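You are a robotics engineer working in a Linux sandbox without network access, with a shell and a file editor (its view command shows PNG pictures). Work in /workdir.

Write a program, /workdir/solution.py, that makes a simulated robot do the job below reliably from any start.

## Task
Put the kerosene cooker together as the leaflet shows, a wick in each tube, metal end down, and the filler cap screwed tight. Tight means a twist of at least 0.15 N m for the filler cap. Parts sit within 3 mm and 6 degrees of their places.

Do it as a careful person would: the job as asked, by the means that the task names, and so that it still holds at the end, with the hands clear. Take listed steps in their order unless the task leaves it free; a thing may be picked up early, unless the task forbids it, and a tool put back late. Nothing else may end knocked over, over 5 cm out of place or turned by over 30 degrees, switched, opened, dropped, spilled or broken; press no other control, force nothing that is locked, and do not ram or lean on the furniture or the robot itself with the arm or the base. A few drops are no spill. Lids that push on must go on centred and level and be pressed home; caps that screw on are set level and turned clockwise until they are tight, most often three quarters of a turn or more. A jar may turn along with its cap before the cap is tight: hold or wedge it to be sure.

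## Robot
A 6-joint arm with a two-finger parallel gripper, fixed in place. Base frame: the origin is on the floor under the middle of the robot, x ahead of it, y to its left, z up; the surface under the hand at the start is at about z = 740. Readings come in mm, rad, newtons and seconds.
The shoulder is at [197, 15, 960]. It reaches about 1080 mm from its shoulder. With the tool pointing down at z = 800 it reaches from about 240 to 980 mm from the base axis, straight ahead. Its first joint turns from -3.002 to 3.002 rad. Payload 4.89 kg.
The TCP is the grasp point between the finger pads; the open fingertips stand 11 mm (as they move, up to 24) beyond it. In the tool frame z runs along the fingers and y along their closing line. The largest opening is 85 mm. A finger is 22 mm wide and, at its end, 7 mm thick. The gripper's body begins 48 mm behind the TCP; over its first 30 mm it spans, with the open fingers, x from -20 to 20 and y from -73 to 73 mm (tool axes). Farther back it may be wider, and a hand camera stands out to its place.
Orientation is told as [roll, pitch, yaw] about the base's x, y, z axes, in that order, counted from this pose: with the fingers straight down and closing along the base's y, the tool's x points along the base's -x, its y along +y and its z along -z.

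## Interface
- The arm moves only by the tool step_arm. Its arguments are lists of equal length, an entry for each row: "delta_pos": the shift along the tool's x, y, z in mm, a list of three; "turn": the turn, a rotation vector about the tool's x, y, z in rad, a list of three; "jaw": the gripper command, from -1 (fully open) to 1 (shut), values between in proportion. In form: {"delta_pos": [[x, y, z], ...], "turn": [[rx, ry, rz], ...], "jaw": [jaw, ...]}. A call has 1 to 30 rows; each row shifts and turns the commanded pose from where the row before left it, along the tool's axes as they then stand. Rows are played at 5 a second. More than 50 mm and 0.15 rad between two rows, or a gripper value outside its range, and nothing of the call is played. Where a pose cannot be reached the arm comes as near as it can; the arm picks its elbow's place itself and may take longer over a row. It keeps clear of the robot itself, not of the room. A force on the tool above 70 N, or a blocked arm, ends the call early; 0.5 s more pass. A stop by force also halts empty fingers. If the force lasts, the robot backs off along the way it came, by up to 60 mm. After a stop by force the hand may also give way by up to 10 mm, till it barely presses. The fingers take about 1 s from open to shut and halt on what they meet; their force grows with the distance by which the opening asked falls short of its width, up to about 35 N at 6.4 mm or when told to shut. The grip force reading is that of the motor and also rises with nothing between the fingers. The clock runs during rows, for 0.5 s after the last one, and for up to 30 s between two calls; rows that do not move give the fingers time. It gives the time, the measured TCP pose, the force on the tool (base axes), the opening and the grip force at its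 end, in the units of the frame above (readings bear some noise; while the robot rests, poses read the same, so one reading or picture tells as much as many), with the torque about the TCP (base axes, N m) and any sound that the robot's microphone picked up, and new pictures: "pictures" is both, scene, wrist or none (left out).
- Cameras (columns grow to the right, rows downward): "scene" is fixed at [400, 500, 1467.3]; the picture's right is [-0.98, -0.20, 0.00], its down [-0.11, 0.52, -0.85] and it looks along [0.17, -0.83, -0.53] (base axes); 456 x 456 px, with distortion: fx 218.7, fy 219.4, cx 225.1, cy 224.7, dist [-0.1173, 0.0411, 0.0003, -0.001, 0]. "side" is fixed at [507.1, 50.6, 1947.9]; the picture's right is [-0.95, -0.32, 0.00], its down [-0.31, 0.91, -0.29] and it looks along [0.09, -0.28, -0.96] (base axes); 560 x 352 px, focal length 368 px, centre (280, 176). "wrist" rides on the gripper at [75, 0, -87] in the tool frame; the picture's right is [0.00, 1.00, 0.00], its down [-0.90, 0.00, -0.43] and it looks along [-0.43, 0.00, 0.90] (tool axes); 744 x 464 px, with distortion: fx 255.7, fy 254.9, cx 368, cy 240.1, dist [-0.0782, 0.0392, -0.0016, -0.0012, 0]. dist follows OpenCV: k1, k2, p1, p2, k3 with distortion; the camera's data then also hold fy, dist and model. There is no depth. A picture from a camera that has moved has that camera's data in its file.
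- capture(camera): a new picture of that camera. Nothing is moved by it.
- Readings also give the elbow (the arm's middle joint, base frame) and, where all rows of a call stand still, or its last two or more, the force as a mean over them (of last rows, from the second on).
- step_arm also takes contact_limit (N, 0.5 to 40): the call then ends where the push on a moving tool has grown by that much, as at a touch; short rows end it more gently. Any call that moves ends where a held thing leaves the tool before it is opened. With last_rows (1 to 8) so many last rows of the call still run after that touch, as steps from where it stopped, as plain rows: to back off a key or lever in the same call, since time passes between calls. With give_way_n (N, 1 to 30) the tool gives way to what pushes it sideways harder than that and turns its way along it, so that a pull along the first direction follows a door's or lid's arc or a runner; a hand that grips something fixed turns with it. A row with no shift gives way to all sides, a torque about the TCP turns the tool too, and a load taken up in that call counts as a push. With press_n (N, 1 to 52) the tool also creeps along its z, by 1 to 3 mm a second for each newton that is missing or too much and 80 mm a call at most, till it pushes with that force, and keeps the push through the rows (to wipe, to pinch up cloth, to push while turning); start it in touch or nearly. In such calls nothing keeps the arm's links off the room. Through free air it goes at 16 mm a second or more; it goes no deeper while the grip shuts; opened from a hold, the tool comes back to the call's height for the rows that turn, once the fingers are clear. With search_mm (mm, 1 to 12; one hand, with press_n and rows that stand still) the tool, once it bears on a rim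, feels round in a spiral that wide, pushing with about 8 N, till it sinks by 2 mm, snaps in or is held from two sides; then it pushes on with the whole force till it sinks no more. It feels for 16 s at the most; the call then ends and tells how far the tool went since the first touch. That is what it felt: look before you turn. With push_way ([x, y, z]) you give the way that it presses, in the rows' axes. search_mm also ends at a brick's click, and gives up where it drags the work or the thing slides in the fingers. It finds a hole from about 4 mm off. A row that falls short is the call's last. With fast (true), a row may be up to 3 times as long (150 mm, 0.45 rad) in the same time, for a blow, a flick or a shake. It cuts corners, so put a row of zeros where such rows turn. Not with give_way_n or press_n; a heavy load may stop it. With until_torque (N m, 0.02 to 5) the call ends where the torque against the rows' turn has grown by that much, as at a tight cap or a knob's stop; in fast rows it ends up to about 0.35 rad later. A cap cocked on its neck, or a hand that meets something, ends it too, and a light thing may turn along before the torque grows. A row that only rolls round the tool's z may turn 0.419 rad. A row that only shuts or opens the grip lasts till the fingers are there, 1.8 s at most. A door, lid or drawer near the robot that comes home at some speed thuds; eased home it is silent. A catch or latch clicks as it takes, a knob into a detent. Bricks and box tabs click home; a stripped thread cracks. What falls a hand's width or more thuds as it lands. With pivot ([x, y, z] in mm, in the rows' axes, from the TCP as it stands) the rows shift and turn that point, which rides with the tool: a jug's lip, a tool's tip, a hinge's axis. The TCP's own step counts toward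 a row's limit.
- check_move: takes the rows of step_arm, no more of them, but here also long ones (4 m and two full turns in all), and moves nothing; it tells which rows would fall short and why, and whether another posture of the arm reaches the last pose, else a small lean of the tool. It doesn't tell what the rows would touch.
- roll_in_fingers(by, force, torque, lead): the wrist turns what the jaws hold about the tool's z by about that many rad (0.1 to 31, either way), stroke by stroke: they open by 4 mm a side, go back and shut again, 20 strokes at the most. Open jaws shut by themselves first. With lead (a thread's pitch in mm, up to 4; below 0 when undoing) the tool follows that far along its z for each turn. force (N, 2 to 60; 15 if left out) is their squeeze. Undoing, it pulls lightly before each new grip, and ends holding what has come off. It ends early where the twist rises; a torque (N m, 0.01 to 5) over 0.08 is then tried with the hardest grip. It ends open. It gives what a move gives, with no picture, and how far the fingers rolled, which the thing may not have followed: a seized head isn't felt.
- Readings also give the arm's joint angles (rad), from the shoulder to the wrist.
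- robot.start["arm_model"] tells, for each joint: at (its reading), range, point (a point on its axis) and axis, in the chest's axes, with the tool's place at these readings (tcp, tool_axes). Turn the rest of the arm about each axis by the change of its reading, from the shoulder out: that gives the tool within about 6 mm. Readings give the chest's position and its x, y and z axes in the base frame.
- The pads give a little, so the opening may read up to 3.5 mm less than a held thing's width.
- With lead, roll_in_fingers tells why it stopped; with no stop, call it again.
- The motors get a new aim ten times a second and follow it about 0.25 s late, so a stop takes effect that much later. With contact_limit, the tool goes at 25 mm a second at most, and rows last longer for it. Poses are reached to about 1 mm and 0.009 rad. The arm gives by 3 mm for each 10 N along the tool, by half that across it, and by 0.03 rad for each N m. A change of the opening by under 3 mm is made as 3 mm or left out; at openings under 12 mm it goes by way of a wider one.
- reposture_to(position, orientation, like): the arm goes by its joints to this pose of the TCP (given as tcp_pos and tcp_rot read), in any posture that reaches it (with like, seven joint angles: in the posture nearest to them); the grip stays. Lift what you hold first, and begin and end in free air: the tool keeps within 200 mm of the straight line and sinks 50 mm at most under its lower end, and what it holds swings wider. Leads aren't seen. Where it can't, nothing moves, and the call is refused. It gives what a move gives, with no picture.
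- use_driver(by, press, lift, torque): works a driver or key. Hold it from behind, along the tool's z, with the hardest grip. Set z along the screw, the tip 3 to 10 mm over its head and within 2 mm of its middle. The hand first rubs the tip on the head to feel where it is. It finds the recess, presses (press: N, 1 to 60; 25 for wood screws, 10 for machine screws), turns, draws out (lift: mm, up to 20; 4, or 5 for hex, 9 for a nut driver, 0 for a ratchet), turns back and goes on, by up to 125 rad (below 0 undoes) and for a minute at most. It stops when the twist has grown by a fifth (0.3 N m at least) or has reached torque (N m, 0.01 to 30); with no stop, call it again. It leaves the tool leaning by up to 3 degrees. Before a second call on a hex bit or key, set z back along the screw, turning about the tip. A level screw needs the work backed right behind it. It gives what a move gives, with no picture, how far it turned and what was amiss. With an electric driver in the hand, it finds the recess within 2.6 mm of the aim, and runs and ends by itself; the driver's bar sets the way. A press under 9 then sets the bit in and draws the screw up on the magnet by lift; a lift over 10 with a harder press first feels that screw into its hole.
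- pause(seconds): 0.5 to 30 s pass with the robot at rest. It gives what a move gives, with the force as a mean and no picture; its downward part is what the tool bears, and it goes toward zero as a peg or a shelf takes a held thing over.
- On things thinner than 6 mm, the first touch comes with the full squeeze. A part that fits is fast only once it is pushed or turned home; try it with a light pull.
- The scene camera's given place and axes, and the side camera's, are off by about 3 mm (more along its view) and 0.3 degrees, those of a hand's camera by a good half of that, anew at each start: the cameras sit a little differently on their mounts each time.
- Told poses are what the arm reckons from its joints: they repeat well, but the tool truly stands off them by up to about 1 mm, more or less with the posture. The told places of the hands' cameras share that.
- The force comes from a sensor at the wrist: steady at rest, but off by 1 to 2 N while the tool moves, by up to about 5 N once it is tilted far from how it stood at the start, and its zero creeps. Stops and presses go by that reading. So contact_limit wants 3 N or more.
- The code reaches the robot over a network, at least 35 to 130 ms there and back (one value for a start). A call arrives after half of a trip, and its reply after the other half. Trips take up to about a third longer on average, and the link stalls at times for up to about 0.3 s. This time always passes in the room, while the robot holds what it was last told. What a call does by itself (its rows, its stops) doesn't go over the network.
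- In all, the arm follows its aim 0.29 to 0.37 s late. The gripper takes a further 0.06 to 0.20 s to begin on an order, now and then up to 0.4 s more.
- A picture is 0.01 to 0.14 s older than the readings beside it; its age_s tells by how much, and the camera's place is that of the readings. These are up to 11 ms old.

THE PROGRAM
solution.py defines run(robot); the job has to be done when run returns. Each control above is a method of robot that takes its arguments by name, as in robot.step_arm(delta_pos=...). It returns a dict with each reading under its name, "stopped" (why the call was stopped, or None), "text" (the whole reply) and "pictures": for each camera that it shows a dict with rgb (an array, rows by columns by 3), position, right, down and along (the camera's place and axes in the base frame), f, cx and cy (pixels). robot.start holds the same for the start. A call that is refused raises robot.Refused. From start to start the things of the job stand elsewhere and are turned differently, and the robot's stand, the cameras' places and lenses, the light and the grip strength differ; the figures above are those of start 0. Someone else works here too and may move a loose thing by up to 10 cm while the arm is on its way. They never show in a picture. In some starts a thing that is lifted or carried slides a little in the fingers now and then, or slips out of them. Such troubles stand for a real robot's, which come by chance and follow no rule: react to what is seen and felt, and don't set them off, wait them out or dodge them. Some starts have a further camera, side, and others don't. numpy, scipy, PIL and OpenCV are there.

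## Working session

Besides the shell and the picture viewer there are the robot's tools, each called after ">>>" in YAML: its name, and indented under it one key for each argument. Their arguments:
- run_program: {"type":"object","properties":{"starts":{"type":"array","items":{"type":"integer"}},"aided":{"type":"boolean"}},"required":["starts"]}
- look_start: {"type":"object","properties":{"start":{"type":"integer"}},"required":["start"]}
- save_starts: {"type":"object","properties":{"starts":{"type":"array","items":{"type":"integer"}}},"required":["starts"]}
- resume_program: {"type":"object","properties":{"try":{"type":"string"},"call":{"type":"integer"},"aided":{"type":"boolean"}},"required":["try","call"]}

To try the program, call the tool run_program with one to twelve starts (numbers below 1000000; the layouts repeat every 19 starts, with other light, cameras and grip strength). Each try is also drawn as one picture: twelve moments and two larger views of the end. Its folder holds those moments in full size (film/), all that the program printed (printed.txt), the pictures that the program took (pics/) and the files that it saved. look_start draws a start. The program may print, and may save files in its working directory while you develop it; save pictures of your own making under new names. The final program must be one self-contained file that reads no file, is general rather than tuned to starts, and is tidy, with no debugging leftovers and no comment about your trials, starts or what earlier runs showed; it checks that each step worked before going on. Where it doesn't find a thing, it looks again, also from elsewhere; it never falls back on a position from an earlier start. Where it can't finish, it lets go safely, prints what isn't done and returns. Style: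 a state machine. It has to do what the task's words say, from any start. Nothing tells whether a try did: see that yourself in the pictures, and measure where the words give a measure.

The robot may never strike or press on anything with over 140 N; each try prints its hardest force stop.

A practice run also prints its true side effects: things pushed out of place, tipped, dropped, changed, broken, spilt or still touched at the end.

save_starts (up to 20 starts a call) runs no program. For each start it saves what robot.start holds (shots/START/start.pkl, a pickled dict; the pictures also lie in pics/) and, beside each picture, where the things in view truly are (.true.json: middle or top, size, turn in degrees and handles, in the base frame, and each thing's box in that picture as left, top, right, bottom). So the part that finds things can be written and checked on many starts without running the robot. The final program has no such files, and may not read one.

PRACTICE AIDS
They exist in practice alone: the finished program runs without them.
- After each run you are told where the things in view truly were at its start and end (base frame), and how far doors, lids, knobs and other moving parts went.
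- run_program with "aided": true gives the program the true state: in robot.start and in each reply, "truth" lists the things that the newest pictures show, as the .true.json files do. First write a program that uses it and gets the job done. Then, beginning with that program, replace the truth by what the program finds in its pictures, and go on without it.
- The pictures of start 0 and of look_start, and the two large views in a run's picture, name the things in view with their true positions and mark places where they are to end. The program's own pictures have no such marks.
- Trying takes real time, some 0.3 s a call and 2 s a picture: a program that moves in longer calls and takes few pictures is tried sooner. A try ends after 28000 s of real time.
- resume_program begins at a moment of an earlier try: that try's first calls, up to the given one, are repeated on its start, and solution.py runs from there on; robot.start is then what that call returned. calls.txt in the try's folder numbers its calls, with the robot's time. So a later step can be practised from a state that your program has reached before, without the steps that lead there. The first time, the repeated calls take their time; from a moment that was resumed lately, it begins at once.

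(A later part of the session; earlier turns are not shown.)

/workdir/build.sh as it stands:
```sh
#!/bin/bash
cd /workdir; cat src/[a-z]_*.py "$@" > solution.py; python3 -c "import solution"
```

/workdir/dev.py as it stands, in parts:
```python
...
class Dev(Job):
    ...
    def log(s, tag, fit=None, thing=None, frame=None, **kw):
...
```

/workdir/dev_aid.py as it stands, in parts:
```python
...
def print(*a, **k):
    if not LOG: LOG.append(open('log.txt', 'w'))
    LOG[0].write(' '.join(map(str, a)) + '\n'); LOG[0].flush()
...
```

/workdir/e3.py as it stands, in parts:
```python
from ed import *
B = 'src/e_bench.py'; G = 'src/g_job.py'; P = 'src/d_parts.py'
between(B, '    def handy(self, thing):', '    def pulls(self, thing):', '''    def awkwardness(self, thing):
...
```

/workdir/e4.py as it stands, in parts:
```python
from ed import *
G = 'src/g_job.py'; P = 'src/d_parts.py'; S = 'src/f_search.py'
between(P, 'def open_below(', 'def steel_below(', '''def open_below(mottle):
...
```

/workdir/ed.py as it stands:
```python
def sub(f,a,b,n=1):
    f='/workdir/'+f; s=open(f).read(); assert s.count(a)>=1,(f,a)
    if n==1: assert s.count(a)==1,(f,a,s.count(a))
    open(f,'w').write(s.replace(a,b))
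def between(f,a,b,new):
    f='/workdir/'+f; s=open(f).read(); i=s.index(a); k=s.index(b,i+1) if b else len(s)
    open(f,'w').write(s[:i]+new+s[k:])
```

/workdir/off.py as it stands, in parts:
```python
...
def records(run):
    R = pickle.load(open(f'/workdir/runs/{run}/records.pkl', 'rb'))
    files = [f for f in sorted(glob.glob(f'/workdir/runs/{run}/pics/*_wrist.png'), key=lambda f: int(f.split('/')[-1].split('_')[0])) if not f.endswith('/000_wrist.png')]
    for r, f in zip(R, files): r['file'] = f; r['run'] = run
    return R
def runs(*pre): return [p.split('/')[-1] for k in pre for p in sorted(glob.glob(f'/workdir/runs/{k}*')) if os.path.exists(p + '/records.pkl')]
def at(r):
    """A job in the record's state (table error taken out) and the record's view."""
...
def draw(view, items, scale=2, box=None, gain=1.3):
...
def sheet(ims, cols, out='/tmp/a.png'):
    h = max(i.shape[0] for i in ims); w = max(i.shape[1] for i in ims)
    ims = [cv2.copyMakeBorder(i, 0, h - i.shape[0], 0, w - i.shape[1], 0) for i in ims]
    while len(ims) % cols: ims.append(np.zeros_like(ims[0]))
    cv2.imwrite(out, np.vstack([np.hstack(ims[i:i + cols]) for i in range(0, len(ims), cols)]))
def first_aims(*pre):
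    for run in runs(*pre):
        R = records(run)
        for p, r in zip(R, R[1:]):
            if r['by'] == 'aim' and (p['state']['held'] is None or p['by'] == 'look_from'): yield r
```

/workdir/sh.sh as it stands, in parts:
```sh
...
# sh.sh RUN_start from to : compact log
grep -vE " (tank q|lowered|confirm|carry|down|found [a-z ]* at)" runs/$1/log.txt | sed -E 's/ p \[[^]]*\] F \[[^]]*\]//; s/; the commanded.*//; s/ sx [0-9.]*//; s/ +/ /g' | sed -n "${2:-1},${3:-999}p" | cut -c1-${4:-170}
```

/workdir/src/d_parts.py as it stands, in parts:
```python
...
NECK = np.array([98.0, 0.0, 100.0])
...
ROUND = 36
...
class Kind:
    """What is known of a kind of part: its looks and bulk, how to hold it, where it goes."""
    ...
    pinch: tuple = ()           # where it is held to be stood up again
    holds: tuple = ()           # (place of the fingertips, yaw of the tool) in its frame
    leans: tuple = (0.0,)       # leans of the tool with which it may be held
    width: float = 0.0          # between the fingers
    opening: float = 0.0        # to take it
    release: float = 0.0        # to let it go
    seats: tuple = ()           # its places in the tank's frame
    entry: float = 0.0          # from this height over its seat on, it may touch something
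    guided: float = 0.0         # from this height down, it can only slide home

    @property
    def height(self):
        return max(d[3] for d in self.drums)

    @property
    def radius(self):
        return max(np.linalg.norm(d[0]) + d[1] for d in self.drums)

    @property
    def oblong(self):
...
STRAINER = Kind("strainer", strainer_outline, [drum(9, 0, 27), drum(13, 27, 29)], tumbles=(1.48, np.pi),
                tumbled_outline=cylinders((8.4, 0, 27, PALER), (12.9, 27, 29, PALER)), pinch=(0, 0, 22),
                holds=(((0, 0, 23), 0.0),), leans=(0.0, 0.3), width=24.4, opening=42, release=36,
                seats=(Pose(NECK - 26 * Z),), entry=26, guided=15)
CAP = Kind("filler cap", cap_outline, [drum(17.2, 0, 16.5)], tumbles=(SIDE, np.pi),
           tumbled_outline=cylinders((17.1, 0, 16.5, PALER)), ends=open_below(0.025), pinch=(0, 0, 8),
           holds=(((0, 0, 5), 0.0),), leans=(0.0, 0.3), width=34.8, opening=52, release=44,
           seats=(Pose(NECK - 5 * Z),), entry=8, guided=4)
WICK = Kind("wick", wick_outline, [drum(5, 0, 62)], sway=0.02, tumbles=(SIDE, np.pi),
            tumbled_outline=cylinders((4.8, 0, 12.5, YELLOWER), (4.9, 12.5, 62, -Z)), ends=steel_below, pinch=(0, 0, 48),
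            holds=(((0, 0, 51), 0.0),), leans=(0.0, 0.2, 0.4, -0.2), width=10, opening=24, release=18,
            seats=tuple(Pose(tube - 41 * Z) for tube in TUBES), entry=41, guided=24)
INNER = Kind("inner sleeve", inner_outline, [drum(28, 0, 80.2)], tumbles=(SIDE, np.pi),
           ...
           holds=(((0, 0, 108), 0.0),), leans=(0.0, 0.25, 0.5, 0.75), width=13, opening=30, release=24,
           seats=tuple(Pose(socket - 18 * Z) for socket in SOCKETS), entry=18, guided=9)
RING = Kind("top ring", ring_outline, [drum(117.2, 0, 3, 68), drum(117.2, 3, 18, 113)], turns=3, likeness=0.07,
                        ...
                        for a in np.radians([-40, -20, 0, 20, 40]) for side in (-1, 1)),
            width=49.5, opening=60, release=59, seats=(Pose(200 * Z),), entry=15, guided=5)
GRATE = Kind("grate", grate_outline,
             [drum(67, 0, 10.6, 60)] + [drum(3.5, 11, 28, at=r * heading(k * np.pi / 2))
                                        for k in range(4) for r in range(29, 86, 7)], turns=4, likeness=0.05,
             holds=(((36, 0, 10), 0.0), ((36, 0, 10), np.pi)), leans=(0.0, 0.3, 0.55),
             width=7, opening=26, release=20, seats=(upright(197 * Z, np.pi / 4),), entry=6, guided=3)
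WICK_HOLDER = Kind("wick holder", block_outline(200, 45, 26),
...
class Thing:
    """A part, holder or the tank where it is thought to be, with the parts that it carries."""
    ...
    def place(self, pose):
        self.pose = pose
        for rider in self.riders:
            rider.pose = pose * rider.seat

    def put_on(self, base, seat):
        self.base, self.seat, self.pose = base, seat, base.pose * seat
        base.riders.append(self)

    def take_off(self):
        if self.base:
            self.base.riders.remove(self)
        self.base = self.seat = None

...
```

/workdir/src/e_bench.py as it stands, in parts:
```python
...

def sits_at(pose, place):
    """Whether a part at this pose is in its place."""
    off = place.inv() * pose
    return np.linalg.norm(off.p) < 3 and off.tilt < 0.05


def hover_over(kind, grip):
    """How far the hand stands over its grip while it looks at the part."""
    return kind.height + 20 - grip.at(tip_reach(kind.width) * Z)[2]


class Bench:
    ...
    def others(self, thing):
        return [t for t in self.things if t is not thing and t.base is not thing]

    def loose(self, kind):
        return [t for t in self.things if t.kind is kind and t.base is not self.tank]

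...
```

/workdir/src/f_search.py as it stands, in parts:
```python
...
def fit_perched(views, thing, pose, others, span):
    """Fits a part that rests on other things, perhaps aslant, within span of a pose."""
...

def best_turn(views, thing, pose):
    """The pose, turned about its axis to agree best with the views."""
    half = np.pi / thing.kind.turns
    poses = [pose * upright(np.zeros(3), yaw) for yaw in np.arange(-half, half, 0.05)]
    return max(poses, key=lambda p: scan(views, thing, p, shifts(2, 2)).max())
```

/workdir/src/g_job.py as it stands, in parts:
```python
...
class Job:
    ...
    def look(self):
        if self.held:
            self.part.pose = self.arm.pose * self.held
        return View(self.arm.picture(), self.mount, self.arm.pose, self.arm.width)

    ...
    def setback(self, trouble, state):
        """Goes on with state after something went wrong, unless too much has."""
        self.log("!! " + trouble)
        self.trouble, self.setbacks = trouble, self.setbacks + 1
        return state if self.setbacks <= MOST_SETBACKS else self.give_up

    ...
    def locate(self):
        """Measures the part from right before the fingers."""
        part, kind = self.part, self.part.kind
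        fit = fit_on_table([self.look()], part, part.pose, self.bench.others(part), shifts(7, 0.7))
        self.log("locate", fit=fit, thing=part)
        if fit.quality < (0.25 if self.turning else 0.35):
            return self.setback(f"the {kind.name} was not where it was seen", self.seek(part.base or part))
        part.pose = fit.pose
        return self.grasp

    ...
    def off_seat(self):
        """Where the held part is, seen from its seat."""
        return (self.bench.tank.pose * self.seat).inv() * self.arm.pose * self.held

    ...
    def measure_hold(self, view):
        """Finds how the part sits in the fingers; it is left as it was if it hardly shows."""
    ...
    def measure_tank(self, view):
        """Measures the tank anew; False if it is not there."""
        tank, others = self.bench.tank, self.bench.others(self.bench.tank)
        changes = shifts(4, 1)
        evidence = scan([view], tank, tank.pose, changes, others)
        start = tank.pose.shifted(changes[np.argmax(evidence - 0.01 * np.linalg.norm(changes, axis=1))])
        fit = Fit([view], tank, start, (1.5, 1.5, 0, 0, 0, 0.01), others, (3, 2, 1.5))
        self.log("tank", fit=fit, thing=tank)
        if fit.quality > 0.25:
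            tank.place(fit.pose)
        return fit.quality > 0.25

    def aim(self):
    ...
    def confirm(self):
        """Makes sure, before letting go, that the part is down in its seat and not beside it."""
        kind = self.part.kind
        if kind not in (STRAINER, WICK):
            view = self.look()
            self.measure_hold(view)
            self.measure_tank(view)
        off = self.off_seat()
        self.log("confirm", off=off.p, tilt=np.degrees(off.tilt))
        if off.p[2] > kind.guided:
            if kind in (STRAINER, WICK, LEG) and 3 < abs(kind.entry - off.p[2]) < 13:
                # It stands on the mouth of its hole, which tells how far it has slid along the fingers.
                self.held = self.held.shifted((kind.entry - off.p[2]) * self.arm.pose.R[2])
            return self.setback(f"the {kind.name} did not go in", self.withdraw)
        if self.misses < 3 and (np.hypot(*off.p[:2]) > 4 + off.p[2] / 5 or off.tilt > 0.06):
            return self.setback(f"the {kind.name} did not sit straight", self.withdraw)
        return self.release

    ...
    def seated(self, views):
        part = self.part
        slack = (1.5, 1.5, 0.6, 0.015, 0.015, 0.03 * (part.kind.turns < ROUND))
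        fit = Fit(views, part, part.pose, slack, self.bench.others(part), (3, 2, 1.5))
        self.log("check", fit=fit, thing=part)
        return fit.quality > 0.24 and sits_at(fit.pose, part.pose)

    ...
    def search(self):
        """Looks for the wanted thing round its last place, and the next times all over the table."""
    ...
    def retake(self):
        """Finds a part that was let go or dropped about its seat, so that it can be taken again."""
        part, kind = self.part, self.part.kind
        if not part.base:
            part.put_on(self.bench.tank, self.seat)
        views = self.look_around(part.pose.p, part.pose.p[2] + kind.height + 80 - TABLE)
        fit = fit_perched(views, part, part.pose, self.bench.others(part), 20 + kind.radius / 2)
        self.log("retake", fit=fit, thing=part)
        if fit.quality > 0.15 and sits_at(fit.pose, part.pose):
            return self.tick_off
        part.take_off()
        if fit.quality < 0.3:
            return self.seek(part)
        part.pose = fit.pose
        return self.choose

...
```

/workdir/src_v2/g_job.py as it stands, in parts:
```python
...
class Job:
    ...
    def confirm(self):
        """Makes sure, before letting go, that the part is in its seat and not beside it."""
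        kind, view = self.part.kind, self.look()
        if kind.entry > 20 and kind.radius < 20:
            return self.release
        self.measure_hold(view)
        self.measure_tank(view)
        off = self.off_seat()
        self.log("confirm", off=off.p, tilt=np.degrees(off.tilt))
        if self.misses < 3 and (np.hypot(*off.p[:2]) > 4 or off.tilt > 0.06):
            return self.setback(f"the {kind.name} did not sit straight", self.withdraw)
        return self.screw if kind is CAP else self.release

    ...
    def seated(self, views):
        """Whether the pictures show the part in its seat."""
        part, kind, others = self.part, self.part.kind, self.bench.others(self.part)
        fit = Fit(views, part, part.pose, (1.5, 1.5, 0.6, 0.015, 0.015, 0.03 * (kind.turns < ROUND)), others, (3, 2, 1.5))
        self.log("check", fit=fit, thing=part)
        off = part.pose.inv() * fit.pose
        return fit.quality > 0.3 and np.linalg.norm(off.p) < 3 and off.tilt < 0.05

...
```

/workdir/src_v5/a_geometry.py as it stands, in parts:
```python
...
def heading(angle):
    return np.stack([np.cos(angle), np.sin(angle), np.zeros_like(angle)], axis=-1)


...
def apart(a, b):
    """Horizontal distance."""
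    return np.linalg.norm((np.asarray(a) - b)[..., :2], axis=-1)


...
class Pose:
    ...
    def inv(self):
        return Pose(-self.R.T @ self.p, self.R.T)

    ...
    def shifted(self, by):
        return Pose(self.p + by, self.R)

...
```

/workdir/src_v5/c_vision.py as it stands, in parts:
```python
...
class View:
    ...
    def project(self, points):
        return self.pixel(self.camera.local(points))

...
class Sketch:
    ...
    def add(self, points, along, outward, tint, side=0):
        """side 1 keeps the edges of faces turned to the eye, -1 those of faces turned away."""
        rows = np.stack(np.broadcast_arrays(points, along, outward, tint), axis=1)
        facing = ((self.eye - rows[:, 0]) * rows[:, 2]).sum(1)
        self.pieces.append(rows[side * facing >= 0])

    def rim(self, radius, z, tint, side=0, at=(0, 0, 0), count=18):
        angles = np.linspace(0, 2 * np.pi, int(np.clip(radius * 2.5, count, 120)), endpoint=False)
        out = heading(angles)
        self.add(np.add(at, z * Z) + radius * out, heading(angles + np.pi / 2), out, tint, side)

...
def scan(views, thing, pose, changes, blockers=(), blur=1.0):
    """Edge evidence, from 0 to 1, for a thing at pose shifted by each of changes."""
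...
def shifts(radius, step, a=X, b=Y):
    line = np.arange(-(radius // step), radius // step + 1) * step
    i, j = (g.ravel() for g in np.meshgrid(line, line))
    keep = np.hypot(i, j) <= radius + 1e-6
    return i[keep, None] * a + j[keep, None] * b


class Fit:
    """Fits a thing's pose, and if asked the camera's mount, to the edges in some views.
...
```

```bash
cd /workdir && cat > t_tq.py <<'E'
from off import *
import collections
rng = np.random.default_rng(0); good = collections.defaultdict(list); bad = collections.defaultdict(list)
for run in runs(*sys.argv[1:]):
    R = records(run); seen = set()
    for r in R:
        st = r['state']
        if r['by'] not in ('aim', 'confirm', 'check') or st['part'] is None: continue
        name = st['things'][st['part']][0]
        if (name, r['by']) in seen and name not in ('grate', 'top ring'): continue
        seen.add((name, r['by']))
        j, v = at(r); p = j.bench.tank.pose
        j.measure_tank(v); good[name].append(j.logged[-1][1]['fit'].quality)
        j.bench.tank.place(p.shifted(rng.uniform(30, 100) * heading(np.array(rng.uniform(0, 6.28)))))
        j.measure_tank(v); bad[name].append(j.logged[-1][1]['fit'].quality)
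for k in good: print(k.ljust(13), 'there', (np.sort(good[k])[:5] * 100).round(), 'moved', (np.sort(bad[k])[-5:] * 100).round(), len(good[k]))
E
(python3 t_tq.py 014 015 > /tmp/m1.txt & python3 t_tq.py 021 023 026 > /tmp/m2.txt; wait); cat /tmp/m1.txt /tmp/m2.txt; python3 - <<'E'
import glob, re, collections, numpy as np
Q = collections.defaultdict(list)
for f in glob.glob('/workdir/runs/02[1356]*/log.txt') + glob.glob('/workdir/runs/01[45]*/log.txt'):
    name = None
    for l in open(f):
        m = re.search(r'choose (.*) cost', l)
        if m: name = m.group(1)
        m = re.search(r' (locate|check|in hand|calibrate) q ([\d.]+)', l)
        if m: Q[m.group(1), name].append(float(m.group(2)))
for k in sorted(Q, key=str): print(k, np.sort(Q[k])[:6], len(Q[k]))
E
```

```text
strainer      there [51. 54. 58. 61. 62.] moved [ 6.  7.  7.  9. 21.] 32
filler cap    there [49. 54. 55. 55. 56.] moved [ 8.  8.  8. 14. 20.] 47
wick          there [73. 75. 77. 78. 78.] moved [ 5.  6.  6.  6. 16.] 30
inner sleeve  there [67. 69. 69. 70. 70.] moved [ 6.  6.  7.  7. 12.] 45
outer sleeve  there [55. 55. 56. 56. 58.] moved [7. 7. 7. 8. 8.] 45
heat shield   there [46. 46. 47. 49. 50.] moved [7. 7. 7. 9. 9.] 45
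leg           there [29. 37. 39. 41. 42.] moved [ 9.  9.  9.  9. 10.] 45
top ring      there [14. 31. 32. 34. 35.] moved [12. 13. 14. 15. 15.] 61
grate         there [26. 28. 30. 30. 31.] moved [ 8.  8.  9.  9. 13.] 60
strainer      there [57. 57. 59. 62. 64.] moved [ 6.  7.  7. 10. 12.] 24
filler cap    there [53. 54. 54. 63. 63.] moved [ 4.  5. 13. 13. 15.] 36
wick          there [73. 73. 73. 74. 77.] moved [ 5.  5.  6. 11. 15.] 24
inner sleeve  there [52. 54. 62. 63. 65.] moved [ 7.  7.  8.  9. 12.] 45
outer sleeve  there [52. 60. 61. 61. 62.] moved [ 8.  8.  8.  9. 11.] 45
heat shield   there [34. 42. 42. 43. 47.] moved [ 7.  7.  7.  8. 15.] 45
leg           there [30. 31. 34. 36. 40.] moved [ 8.  8.  8. 10. 12.] 45
top ring      there [31. 34. 35. 36. 38.] moved [12. 12. 13. 14. 14.] 58
grate         there [26. 31. 31. 32. 32.] moved [7. 8. 8. 9. 9.] 57
('calibrate', None) [0.71 0.81 0.81 0.82 0.86 0.88] 39
('check', 'filler cap') [0.2  0.21 0.24 0.25 0.27 0.27] 57
('check', 'grate') [0.18 0.21 0.22 0.23 0.24 0.26] 35
('check', 'heat shield') [0.67 0.67 0.68 0.68 0.69 0.7 ] 34
('check', 'inner sleeve') [0.61 0.63 0.63 0.64 0.64 0.66] 32
('check', 'leg') [0.31 0.36 0.38 0.39 0.45 0.45] 102
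('check', 'outer sleeve') [0.64 0.65 0.66 0.67 0.67 0.68] 34
('check', 'strainer') [0.39 0.42 0.43 0.44 0.46 0.46] 28
('check', 'top ring') [0.51 0.57 0.57 0.58 0.59 0.59] 32
('check', 'wick') [0.68 0.71 0.75 0.76 0.78 0.78] 162
('in hand', 'filler cap') [0.24 0.25 0.27 0.3  0.31 0.31] 129
('in hand', 'grate') [0.1  0.15 0.16 0.16 0.17 0.24] 97
('in hand', 'heat shield') [0.5  0.59 0.61 0.61 0.65 0.65] 167
('in hand', 'inner sleeve') [0.01 0.23 0.27 0.3  0.54 0.58] 111
('in hand', 'leg') [0.1  0.11 0.27 0.3  0.31 0.35] 327
('in hand', 'outer sleeve') [0.61 0.65 0.66 0.67 0.69 0.69] 102
('in hand', 'strainer') [0.37 0.44 0.47 0.48 0.51 0.52] 58
('in hand', 'top ring') [0.42 0.45 0.5  0.51 0.51 0.51] 100
('in hand', 'wick') [0.16 0.26 0.31 0.33 0.33 0.35] 352
('locate', 'filler cap') [0.   0.45 0.46 0.46 0.46 0.48] 33
('locate', 'grate') [0.59 0.67 0.68 0.71 0.71 0.72] 32
('locate', 'heat shield') [0.51 0.54 0.55 0.57 0.58 0.58] 37
('locate', 'inner sleeve') [0.05 0.06 0.32 0.34 0.35 0.36] 52
('locate', 'leg') [0.65 0.69 0.71 0.73 0.73 0.73] 102
('locate', 'outer sleeve') [0.03 0.44 0.5  0.51 0.51 0.55] 36
('locate', 'strainer') [0.   0.51 0.55 0.57 0.61 0.63] 29
('locate', 'top ring') [0.03 0.5  0.52 0.58 0.62 0.62] 39
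('locate', 'wick') [0.5  0.52 0.54 0.56 0.56 0.58] 162
```

```bash
cd /workdir && python3 - <<'E'
import glob, re, collections, numpy as np
for f in sorted(glob.glob('/workdir/runs/02[1356]*/log.txt') + glob.glob('/workdir/runs/01[45]*/log.txt')):
    name = None; seq = collections.defaultdict(list)
    for l in open(f):
        m = re.search(r'choose (.*) (cost|lean)', l)
        if m: name = m.group(1).split(' cost')[0]
        m = re.search(r' (check|retake|locate) q ([\d.]+).* d \[(.*?)\]', l)
        if m and (m.group(1) != 'locate' or name == 'inner sleeve'): seq[name].append((m.group(1)[0] + m.group(2), np.linalg.norm(np.array(m.group(3).split(), float)).round(1)))
        if ' rolled ' in l and name == 'filler cap' and seq[name][-1:] != [('R', 0)]: seq[name].append(('R', 0))
    for k, thr in (('filler cap', .31), ('grate', .3), ('inner sleeve', .5)):
        if any(a != 'R' and float(a[1:]) < thr for a, _ in seq[k]): print(f[14:-8], k, ' '.join(f'{a}/{b}' for a, b in seq[k]))
E
```

```text
014_start35 filler cap c0.29/0.2 R/0 c0.28/0.2
014_start35 grate c0.26/1.1
014_start36 filler cap c0.41/0.1 R/0 c0.29/0.4
014_start37 filler cap c0.21/1.1 c0.52/0.2 R/0 c0.51/0.0
015_start42 filler cap c0.28/0.2 R/0 c0.32/0.1
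015_start44 grate c0.23/0.4 c0.28/0.9
015_start46 filler cap c0.27/0.1 R/0 c0.32/0.1
015_start47 grate c0.21/0.5 c0.22/0.5 r0.12/8.1
015_start54 grate c0.18/0.4 c0.24/1.3
021_start101 filler cap c0.27/0.3 R/0 c0.25/0.4
021_start102 filler cap c0.30/0.2 R/0 c0.32/0.2
021_start102 inner sleeve l0.06/8.1 l0.89/0.1 c0.76/0.4
021_start103 filler cap c0.20/0.0 c0.49/0.5 R/0 c0.34/0.1
023_start121 filler cap c0.37/0.2 R/0 c0.30/0.4
023_start122 filler cap c0.24/0.3 c0.48/0.4 R/0 c0.34/0.2
023_start124 filler cap c0.35/0.1 R/0 c0.29/0.2
026_start149 inner sleeve l0.05/5.2
```

```bash
cd /workdir && cat > t_fp.py <<'E'
# 'seated' on views in which the part is absent (the check of the part before it), and on views of perched grates
from off import *
import collections
Q = collections.defaultdict(list)
for run in runs(*sys.argv[1:]):
    R = records(run)
    for r in R:
        st = r['state']
        if r['by'] != 'check': continue
        name = st['things'][st['part']][0]
        nxt = {'strainer': CAP, 'top ring': GRATE}.get(name)
        j, v = at(r); j.measure_tank(v)
        if nxt:
            j.part = j.bench.loose(nxt)[0]; j.part.put_on(j.bench.tank, nxt.seats[0])
            ok = j.seated([v]); f = j.logged[-1][1]['fit']; Q['absent ' + nxt.name].append(f.quality * (1 if sits_at(f.pose, j.part.pose) else -1))
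        elif name in ('grate', 'filler cap'):
            p = j.part.pose; j.seated([v]); Q['there ' + name].append(j.logged[-1][1]['fit'].quality)
            for d in ((6, 0, 0), (0, -6, 0), (4, 4, 5)):
                j.part.pose = p.shifted(d); j.seated([v]); f = j.logged[-1][1]['fit']; Q['off ' + name].append(f.quality * (1 if sits_at(f.pose, j.part.pose) else -1))
for k in sorted(Q): a = (np.sort(Q[k]) * 100).round(); print(k, a[:8] if k[0] == 't' else a[-8:], len(a))
E
(python3 t_fp.py 014 015 > /tmp/m1.txt & python3 t_fp.py 021 023 026 > /tmp/m2.txt; wait); cat /tmp/m1.txt /tmp/m2.txt
```

```text
absent filler cap [ 9.  9.  9. 10. 10. 11. 14. 15.] 16
absent grate [23. 24. 24. 24. 25. 26. 26. 28.] 15
off filler cap [12. 13. 14. 15. 18. 20. 21. 51.] 90
off grate [18. 18. 18. 18. 19. 20. 22. 35.] 45
there filler cap [21. 27. 27. 28. 29. 29. 31. 32.] 30
there grate [50. 50. 51. 51. 53. 53. 55. 55.] 15
absent filler cap [ 7.  7.  7.  8.  9.  9.  9. 10.] 12
absent grate [21. 22. 22. 23. 24. 25. 26. 29.] 14
off filler cap [10. 11. 11. 13. 14. 14. 15. 16.] 72
off grate [17. 18. 18. 19. 21. 22. 32. 32.] 42
there filler cap [20. 24. 25. 27. 29. 30. 30. 31.] 24
there grate [48. 51. 52. 52. 52. 53. 53. 56.] 14
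```

```bash
cd /workdir && cat > t_fp2.py <<'E'
from off import *
import collections
Q = collections.defaultdict(list)
for run in runs(*sys.argv[1:]):
    R = records(run); first = True
    for i, r in enumerate(R):
        st = r['state']
        if r['by'] == 'look_from' and st['things'] and i == 12:
            j, v = at(R[-1]); mount = j.mount; tank = [x for x in R if x['by'] == 'check'][0]['state']['things'][0][1]
            j, v = at(r); v.camera = v.told * mount; j.bench.tank.place(Pose(*tank))
            j.part = Thing(STRAINER); j.part.put_on(j.bench.tank, STRAINER.seats[0])
            j.seated([v]); f = j.logged[-1][1]['fit']; Q['absent strainer'].append(f.quality * (1 if sits_at(f.pose, j.part.pose) else -1))
        if r['by'] != 'check': continue
        j, v = at(r); j.measure_tank(v); b = j.bench
        if len(j.to_do) < 2: continue
        nxt = j.to_do[1]; taken = [t.seat.p for t in b.tank.riders if t.kind is nxt]
        seat = [s for s in nxt.seats if all(apart(s.p, p) > 10 for p in taken)][0]
        j.part = b.loose(nxt)[0]; j.part.take_off(); j.part.put_on(b.tank, seat)
        j.seated([v]); f = j.logged[-1][1]['fit']; Q['absent ' + nxt.name].append(f.quality * (1 if sits_at(f.pose, j.part.pose) else -1))
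for k in sorted(Q): a = (np.sort(Q[k]) * 100).round(); print(k, a[-6:], len(a))
E
(python3 t_fp2.py 015 > /tmp/m1.txt & python3 t_fp2.py 021 023 > /tmp/m2.txt; wait); cat /tmp/m1.txt /tmp/m2.txt; grep -h " retake q" runs/02[45]*/log.txt | sed -E 's/ sx [0-9.]*//; s/ +/ /g' | awk '{print $5, $9, $10, $11, $12}' | sort | head -8
```

```text
absent filler cap [ 6.  9. 10. 11. 14. 15.] 8
absent grate [18. 22. 24. 24. 24. 28.] 7
absent heat shield [27. 28. 29. 31. 34. 35.] 7
absent inner sleeve [10. 13. 14. 15. 15. 22.] 7
absent leg [35. 36. 41. 43. 46. 53.] 21
absent outer sleeve [ 8.  8.  8.  9. 10. 10.] 7
absent strainer [40. 44. 54. 55. 56. 59.] 8
absent top ring [0. 1. 1. 2. 2. 4.] 7
absent wick [32. 34. 34. 35. 37. 39.] 49
absent filler cap [ 7.  8.  9.  9.  9. 10.] 12
absent grate [22. 22. 23. 25. 26. 29.] 11
absent heat shield [27. 28. 28. 29. 29. 30.] 12
absent inner sleeve [15. 17. 19. 23. 23. 24.] 12
absent leg [37. 38. 39. 44. 51. 59.] 36
absent outer sleeve [ 9.  9.  9. 10. 10. 13.] 12
absent strainer [35. 45. 61. 62. 63. 70.] 12
absent top ring [1. 1. 1. 3. 3. 3.] 12
absent wick [39. 39. 42. 47. 51. 60.] 84
0.37 [ 9.8 -3.2 6.1]
0.37 [4.2 6.9 6.4] r
0.46 [9. 7.1 5.9] r
0.47 [11.7 0.5 6.6] r
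0.47 [11.8 -0.8 6.4] r
0.50 [ 8.2 -4.2 6.
0.52 [ 9.7 -3.1 6.
0.53 [ 5.9 -0.6 5.4]
```

```bash
cd /workdir && cat > t_q.py <<'E'
from off import *
ims = []
rr = runs('021')[:6]
for what in ('absent', 'strainer', 'wick', 'leg'):
  for run in rr:
    R = records(run)
    if what == 'absent':
        r = R[12]; j, v = at(r); v.camera = v.told * at(R[-1])[0].mount
        p = Pose(*[x for x in R if x['by'] == 'check'][0]['state']['things'][0][1]).at(NECK); h = 26
    else:
        r = [r for r in R if r['by'] == 'check' and r['state']['things'][r['state']['part']][0] == what][0]
        j, v = at(r); p = j.part.pose.at(j.part.kind.height * Z * (0.8 if what == 'leg' else 1)); h = {'strainer': 40, 'wick': 50, 'leg': 100}[what]
    uv = v.project(p); im = draw(v, [], 1, (uv[0] - h, uv[1] - h, uv[0] + h, uv[1] + h), 1.4); ims.append(cv2.resize(im, (200, 200), interpolation=cv2.INTER_CUBIC))
sheet(ims, 6)
E
python3 t_q.py
```

```text
(no output)
```

View /tmp/a.png

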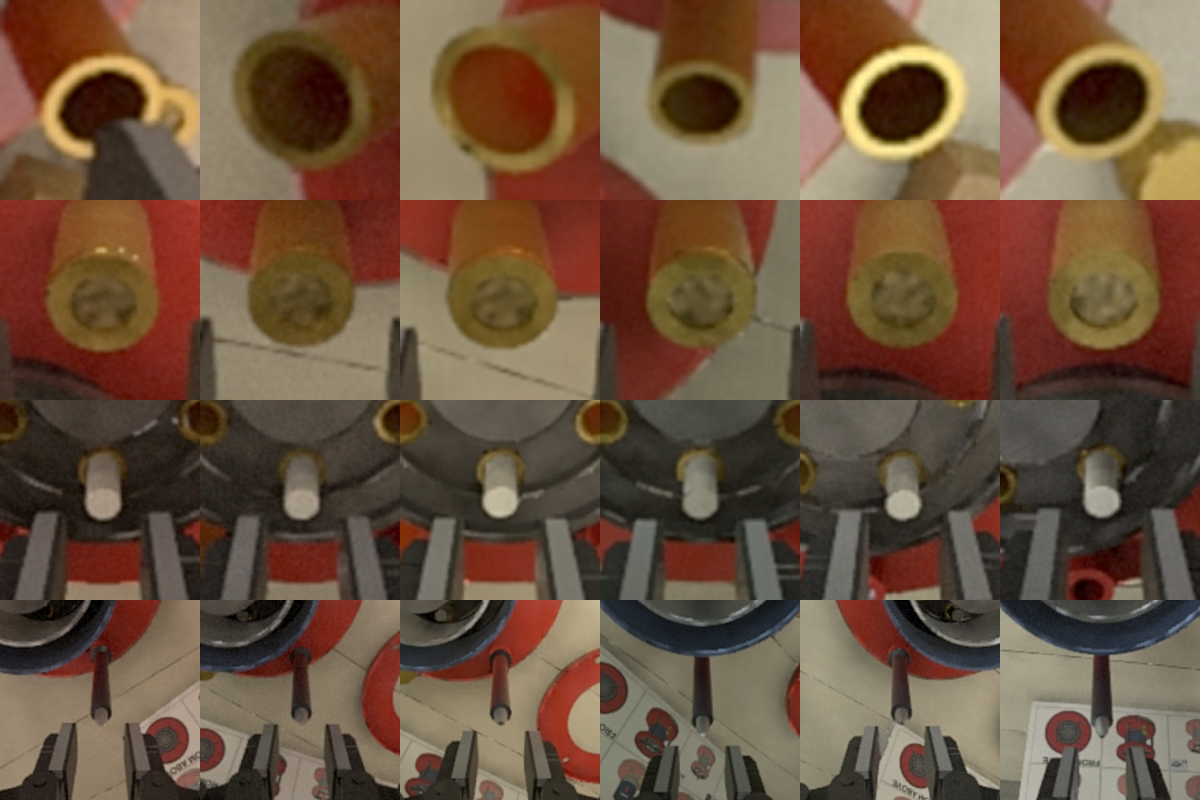

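```bash
cd /workdir && cat > e5.py <<'E'
from ed import *
G = 'src/g_job.py'; P = 'src/d_parts.py'; S = 'src/f_search.py'
sub(P, '''    guided: float = 0.0         # from this height down, it can only slide home
''', '''    guided: float = 0.0         # from this height down, it can only slide home
    shows: float = 0.45         # the least quality of a fit to it in its seat
    mouth: tuple = ()           # radius, height and tint of the hole's rim that it then covers
''')
sub(P, 'entry=26, guided=15)', 'entry=26, guided=15, shows=0.3, mouth=(10.2, 26, Y))')
sub(P, 'entry=8, guided=4)', 'entry=8, guided=4, shows=0.2)')
sub(P, 'entry=41, guided=24)', 'entry=41, guided=24, mouth=(5.55, 40.7, Y))')
sub(P, 'entry=18, guided=9)', 'entry=18, guided=9,\n           shows=0.28, mouth=(6.9, 18, X))')
sub(P, 'entry=15, guided=5)', 'entry=15, guided=5, shows=0.3)')
sub(P, 'entry=6, guided=3)', 'entry=6, guided=3,\n             shows=0.36)')
sub(S, 'def best_turn(', '''def gaping(views, thing, others):
    """Evidence, from 0 to 1, that the hole which a part should fill is open."""
    if not thing.kind.mouth:
        return 0.0
    hole = Thing(Kind("hole", lambda sketch: sketch.rim(*thing.kind.mouth), []))
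    return scan(views, hole, thing.pose, shifts(0.5, 0.5), others).max()


def best_turn(''')
E
python3 e5.py; ./build.sh dev.py; cat > t_fp2.py <<'E'
from off import *
import collections
Q = collections.defaultdict(list)
for run in runs(*sys.argv[1:]):
    R = records(run)
    for i, r in enumerate(R):
        st = r['state']
        if r['by'] == 'look_from' and st['things'] and i == 12:
            mount = at(R[-1])[0].mount; tank = [x for x in R if x['by'] == 'check'][0]['state']['things'][0][1]
            V = []
            for x in R[10:13]: j, v = at(x); v.camera = v.told * mount; V.append(v)
            j.bench.tank.place(Pose(*tank)); j.part = Thing(STRAINER); j.part.put_on(j.bench.tank, STRAINER.seats[0])
            Q['absent strainer'].append(gaping(V, j.part, j.bench.others(j.part)))
        if r['by'] != 'check' or st['things'][st['part']][0] not in ('strainer', 'wick', 'leg', 'heat shield'): continue
        j, v = at(r); j.measure_tank(v); b = j.bench
        if j.part.kind.mouth: Q['there ' + j.part.kind.name].append(gaping([v], j.part, b.others(j.part)))
        nxt = j.to_do[1]
        if not nxt.mouth: continue
        taken = [t.seat.p for t in b.tank.riders if t.kind is nxt]
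        seat = [s for s in nxt.seats if all(apart(s.p, p) > 10 for p in taken)][0]
        j.part = b.loose(nxt)[0]; j.part.take_off(); j.part.put_on(b.tank, seat)
        j.seated([v]); f = j.logged[-1][1]['fit']
        if sits_at(f.pose, j.part.pose) and f.quality > nxt.shows: Q['absent, passes fit ' + nxt.name].append(gaping([v], j.part, b.others(j.part)))
for k in sorted(Q): a = (np.sort(Q[k]) * 100).round(); print(k, a[-8:] if k[0] == 't' else a[:14], len(a))
E
(python3 t_fp2.py 014 015 > /tmp/m1.txt & python3 t_fp2.py 021 023 > /tmp/m2.txt; wait); cat /tmp/m1.txt /tmp/m2.txt
```

```text
absent strainer [66. 71. 72. 75. 76. 78. 79. 80. 86. 87. 88. 88. 88. 88.] 16
absent, passes fit leg [ 0. 73. 75. 78. 79. 80. 80. 81. 81. 82. 82. 83. 85.] 13
absent, passes fit wick [81.] 1
there leg [ 5.  5.  5.  7.  9. 12. 12. 15.] 45
there strainer [19. 20. 21. 21. 21. 22. 24. 29.] 16
there wick [-5. -2.  1.  2.  7.  8. 16. 31.] 90
absent strainer [-11.  -7.  -2.   3.  63.  63.  74.  76.  77.  83.  86.  88.] 12
absent, passes fit leg [ 0.  0. 53. 75. 76. 76. 77. 78. 80. 80. 81. 82. 83. 84.] 15
there leg [ 4.  4.  4.  8. 11. 11. 12. 15.] 36
there strainer [12. 13. 14. 17. 19. 20. 21. 21.] 12
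there wick [-15. -14. -14. -13.  -5.   2.   5.  14.] 72
```

```bash
cd /workdir && cat > e6.py <<'E'
from ed import *
G = 'src/g_job.py'; S = 'src/f_search.py'
between(S, 'def gaping(', 'def best_turn(', '''def in_place(views, thing, fit, others):
    """Whether a fit shows a part in its seat, and the hole that it should fill no longer gapes."""
    kind, off = thing.kind, thing.pose.inv() * fit.pose
    if kind.mouth:
        hole = Thing(Kind("hole", lambda sketch: sketch.rim(*kind.mouth), []))
        if scan(views, hole, thing.pose, shifts(0.5, 0.5), others).max() > 0.42:
            return False
    return fit.quality > kind.shows and np.linalg.norm(off.p) < 3 and off.tilt < 0.05


''')
between('src/e_bench.py', 'def sits_at(', 'def hover_over(', '')
sub(G, '''        part = self.part
        slack = (1.5, 1.5, 0.6, 0.015, 0.015, 0.03 * (part.kind.turns < ROUND))
        fit = Fit(views, part, part.pose, slack, self.bench.others(part), (3, 2, 1.5))
''', '''        part, others = self.part, self.bench.others(self.part)
        slack = (1.5, 1.5, 0.6, 0.015, 0.015, 0.03 * (part.kind.turns < ROUND))
        fit = Fit(views, part, part.pose, slack, others, (3, 2, 1.5))
''')
sub(G, 'return fit.quality > 0.24 and sits_at(fit.pose, part.pose)', 'return in_place(views, part, fit, others)')
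sub(G, '''        part, kind = self.part, self.part.kind
        if not part.base:
''', '''        part, kind, others = self.part, self.part.kind, self.bench.others(self.part)
        if not part.base:
''')
sub(G, 'fit_perched(views, part, part.pose, self.bench.others(part), 20', 'fit_perched(views, part, part.pose, others, 20')
sub(G, 'if fit.quality > 0.15 and sits_at(fit.pose, part.pose):', 'if in_place(views, part, fit, others):')
sub(G, '''        if fit.quality > 0.25:
            tank.place(fit.pose)
        return fit.quality > 0.25
''', '''        there = fit.quality > 0.2
        if there:
            tank.place(fit.pose)
        return there
''')
sub(G, '''        kind = self.part.kind
        if kind not in (STRAINER, WICK):
            view = self.look()
            self.measure_hold(view)
            self.measure_tank(view)
        off = self.off_seat()
''', '''        kind, view = self.part.kind, self.look()
        if kind not in (STRAINER, WICK):
            self.measure_hold(view)
        if not self.measure_tank(view) and self.misses < 2:
            return self.setback("the tank was not where it was seen", self.withdraw)
        off = self.off_seat()
''')
E
python3 e6.py; ./build.sh dev.py; grep -n "sits_at" src/*; sed -n '/def retake/,/def recover/p' src/g_job.py
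```

```text
    def retake(self):
        """Finds a part that was let go or dropped about its seat, so that it can be taken again."""
        part, kind, others = self.part, self.part.kind, self.bench.others(self.part)
        if not part.base:
            part.put_on(self.bench.tank, self.seat)
        views = self.look_around(part.pose.p, part.pose.p[2] + kind.height + 80 - TABLE)
        fit = fit_perched(views, part, part.pose, others, 20 + kind.radius / 2)
        self.log("retake", fit=fit, thing=part)
        if in_place(views, part, fit, others):
            return self.tick_off
        part.take_off()
        if fit.quality < 0.3:
            return self.seek(part)
        part.pose = fit.pose
        return self.choose

    def recover(self):
```

```bash
cd /workdir && cat > e7.py <<'E'
from ed import *
G = 'src/g_job.py'; S = 'src/f_search.py'
between(S, 'def in_place(', 'def best_turn(', '''def gapes(views, thing, others):
    """Whether the hole that a part should fill is seen to be open."""
    hole = Thing(Kind("hole", lambda sketch: sketch.rim(*thing.kind.mouth), []))
    return bool(thing.kind.mouth) and scan(views, hole, thing.pose, shifts(0.5, 0.5), others).max() > 0.42


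def in_place(thing, fit):
    """Whether a fit shows a part where it is meant to sit."""
    off = thing.pose.inv() * fit.pose
    return fit.quality > thing.kind.shows and np.linalg.norm(off.p) < 3 and off.tilt < 0.05


''')
sub(G, 'return in_place(views, part, fit, others)', 'return in_place(part, fit) and not gapes(views, part, others)')
sub(G, '''        if in_place(views, part, fit, others):
            return self.tick_off
        part.take_off()
        if fit.quality < 0.3:
''', '''        gone = fit.quality < min(kind.shows, 0.3) or gapes(views, part, others)
        if in_place(part, fit) and not gone:
            return self.tick_off
        part.take_off()
        if gone:
''')
E
python3 e7.py; ./build.sh dev.py; cp -r src src_v6
```

```text
(no output)
```

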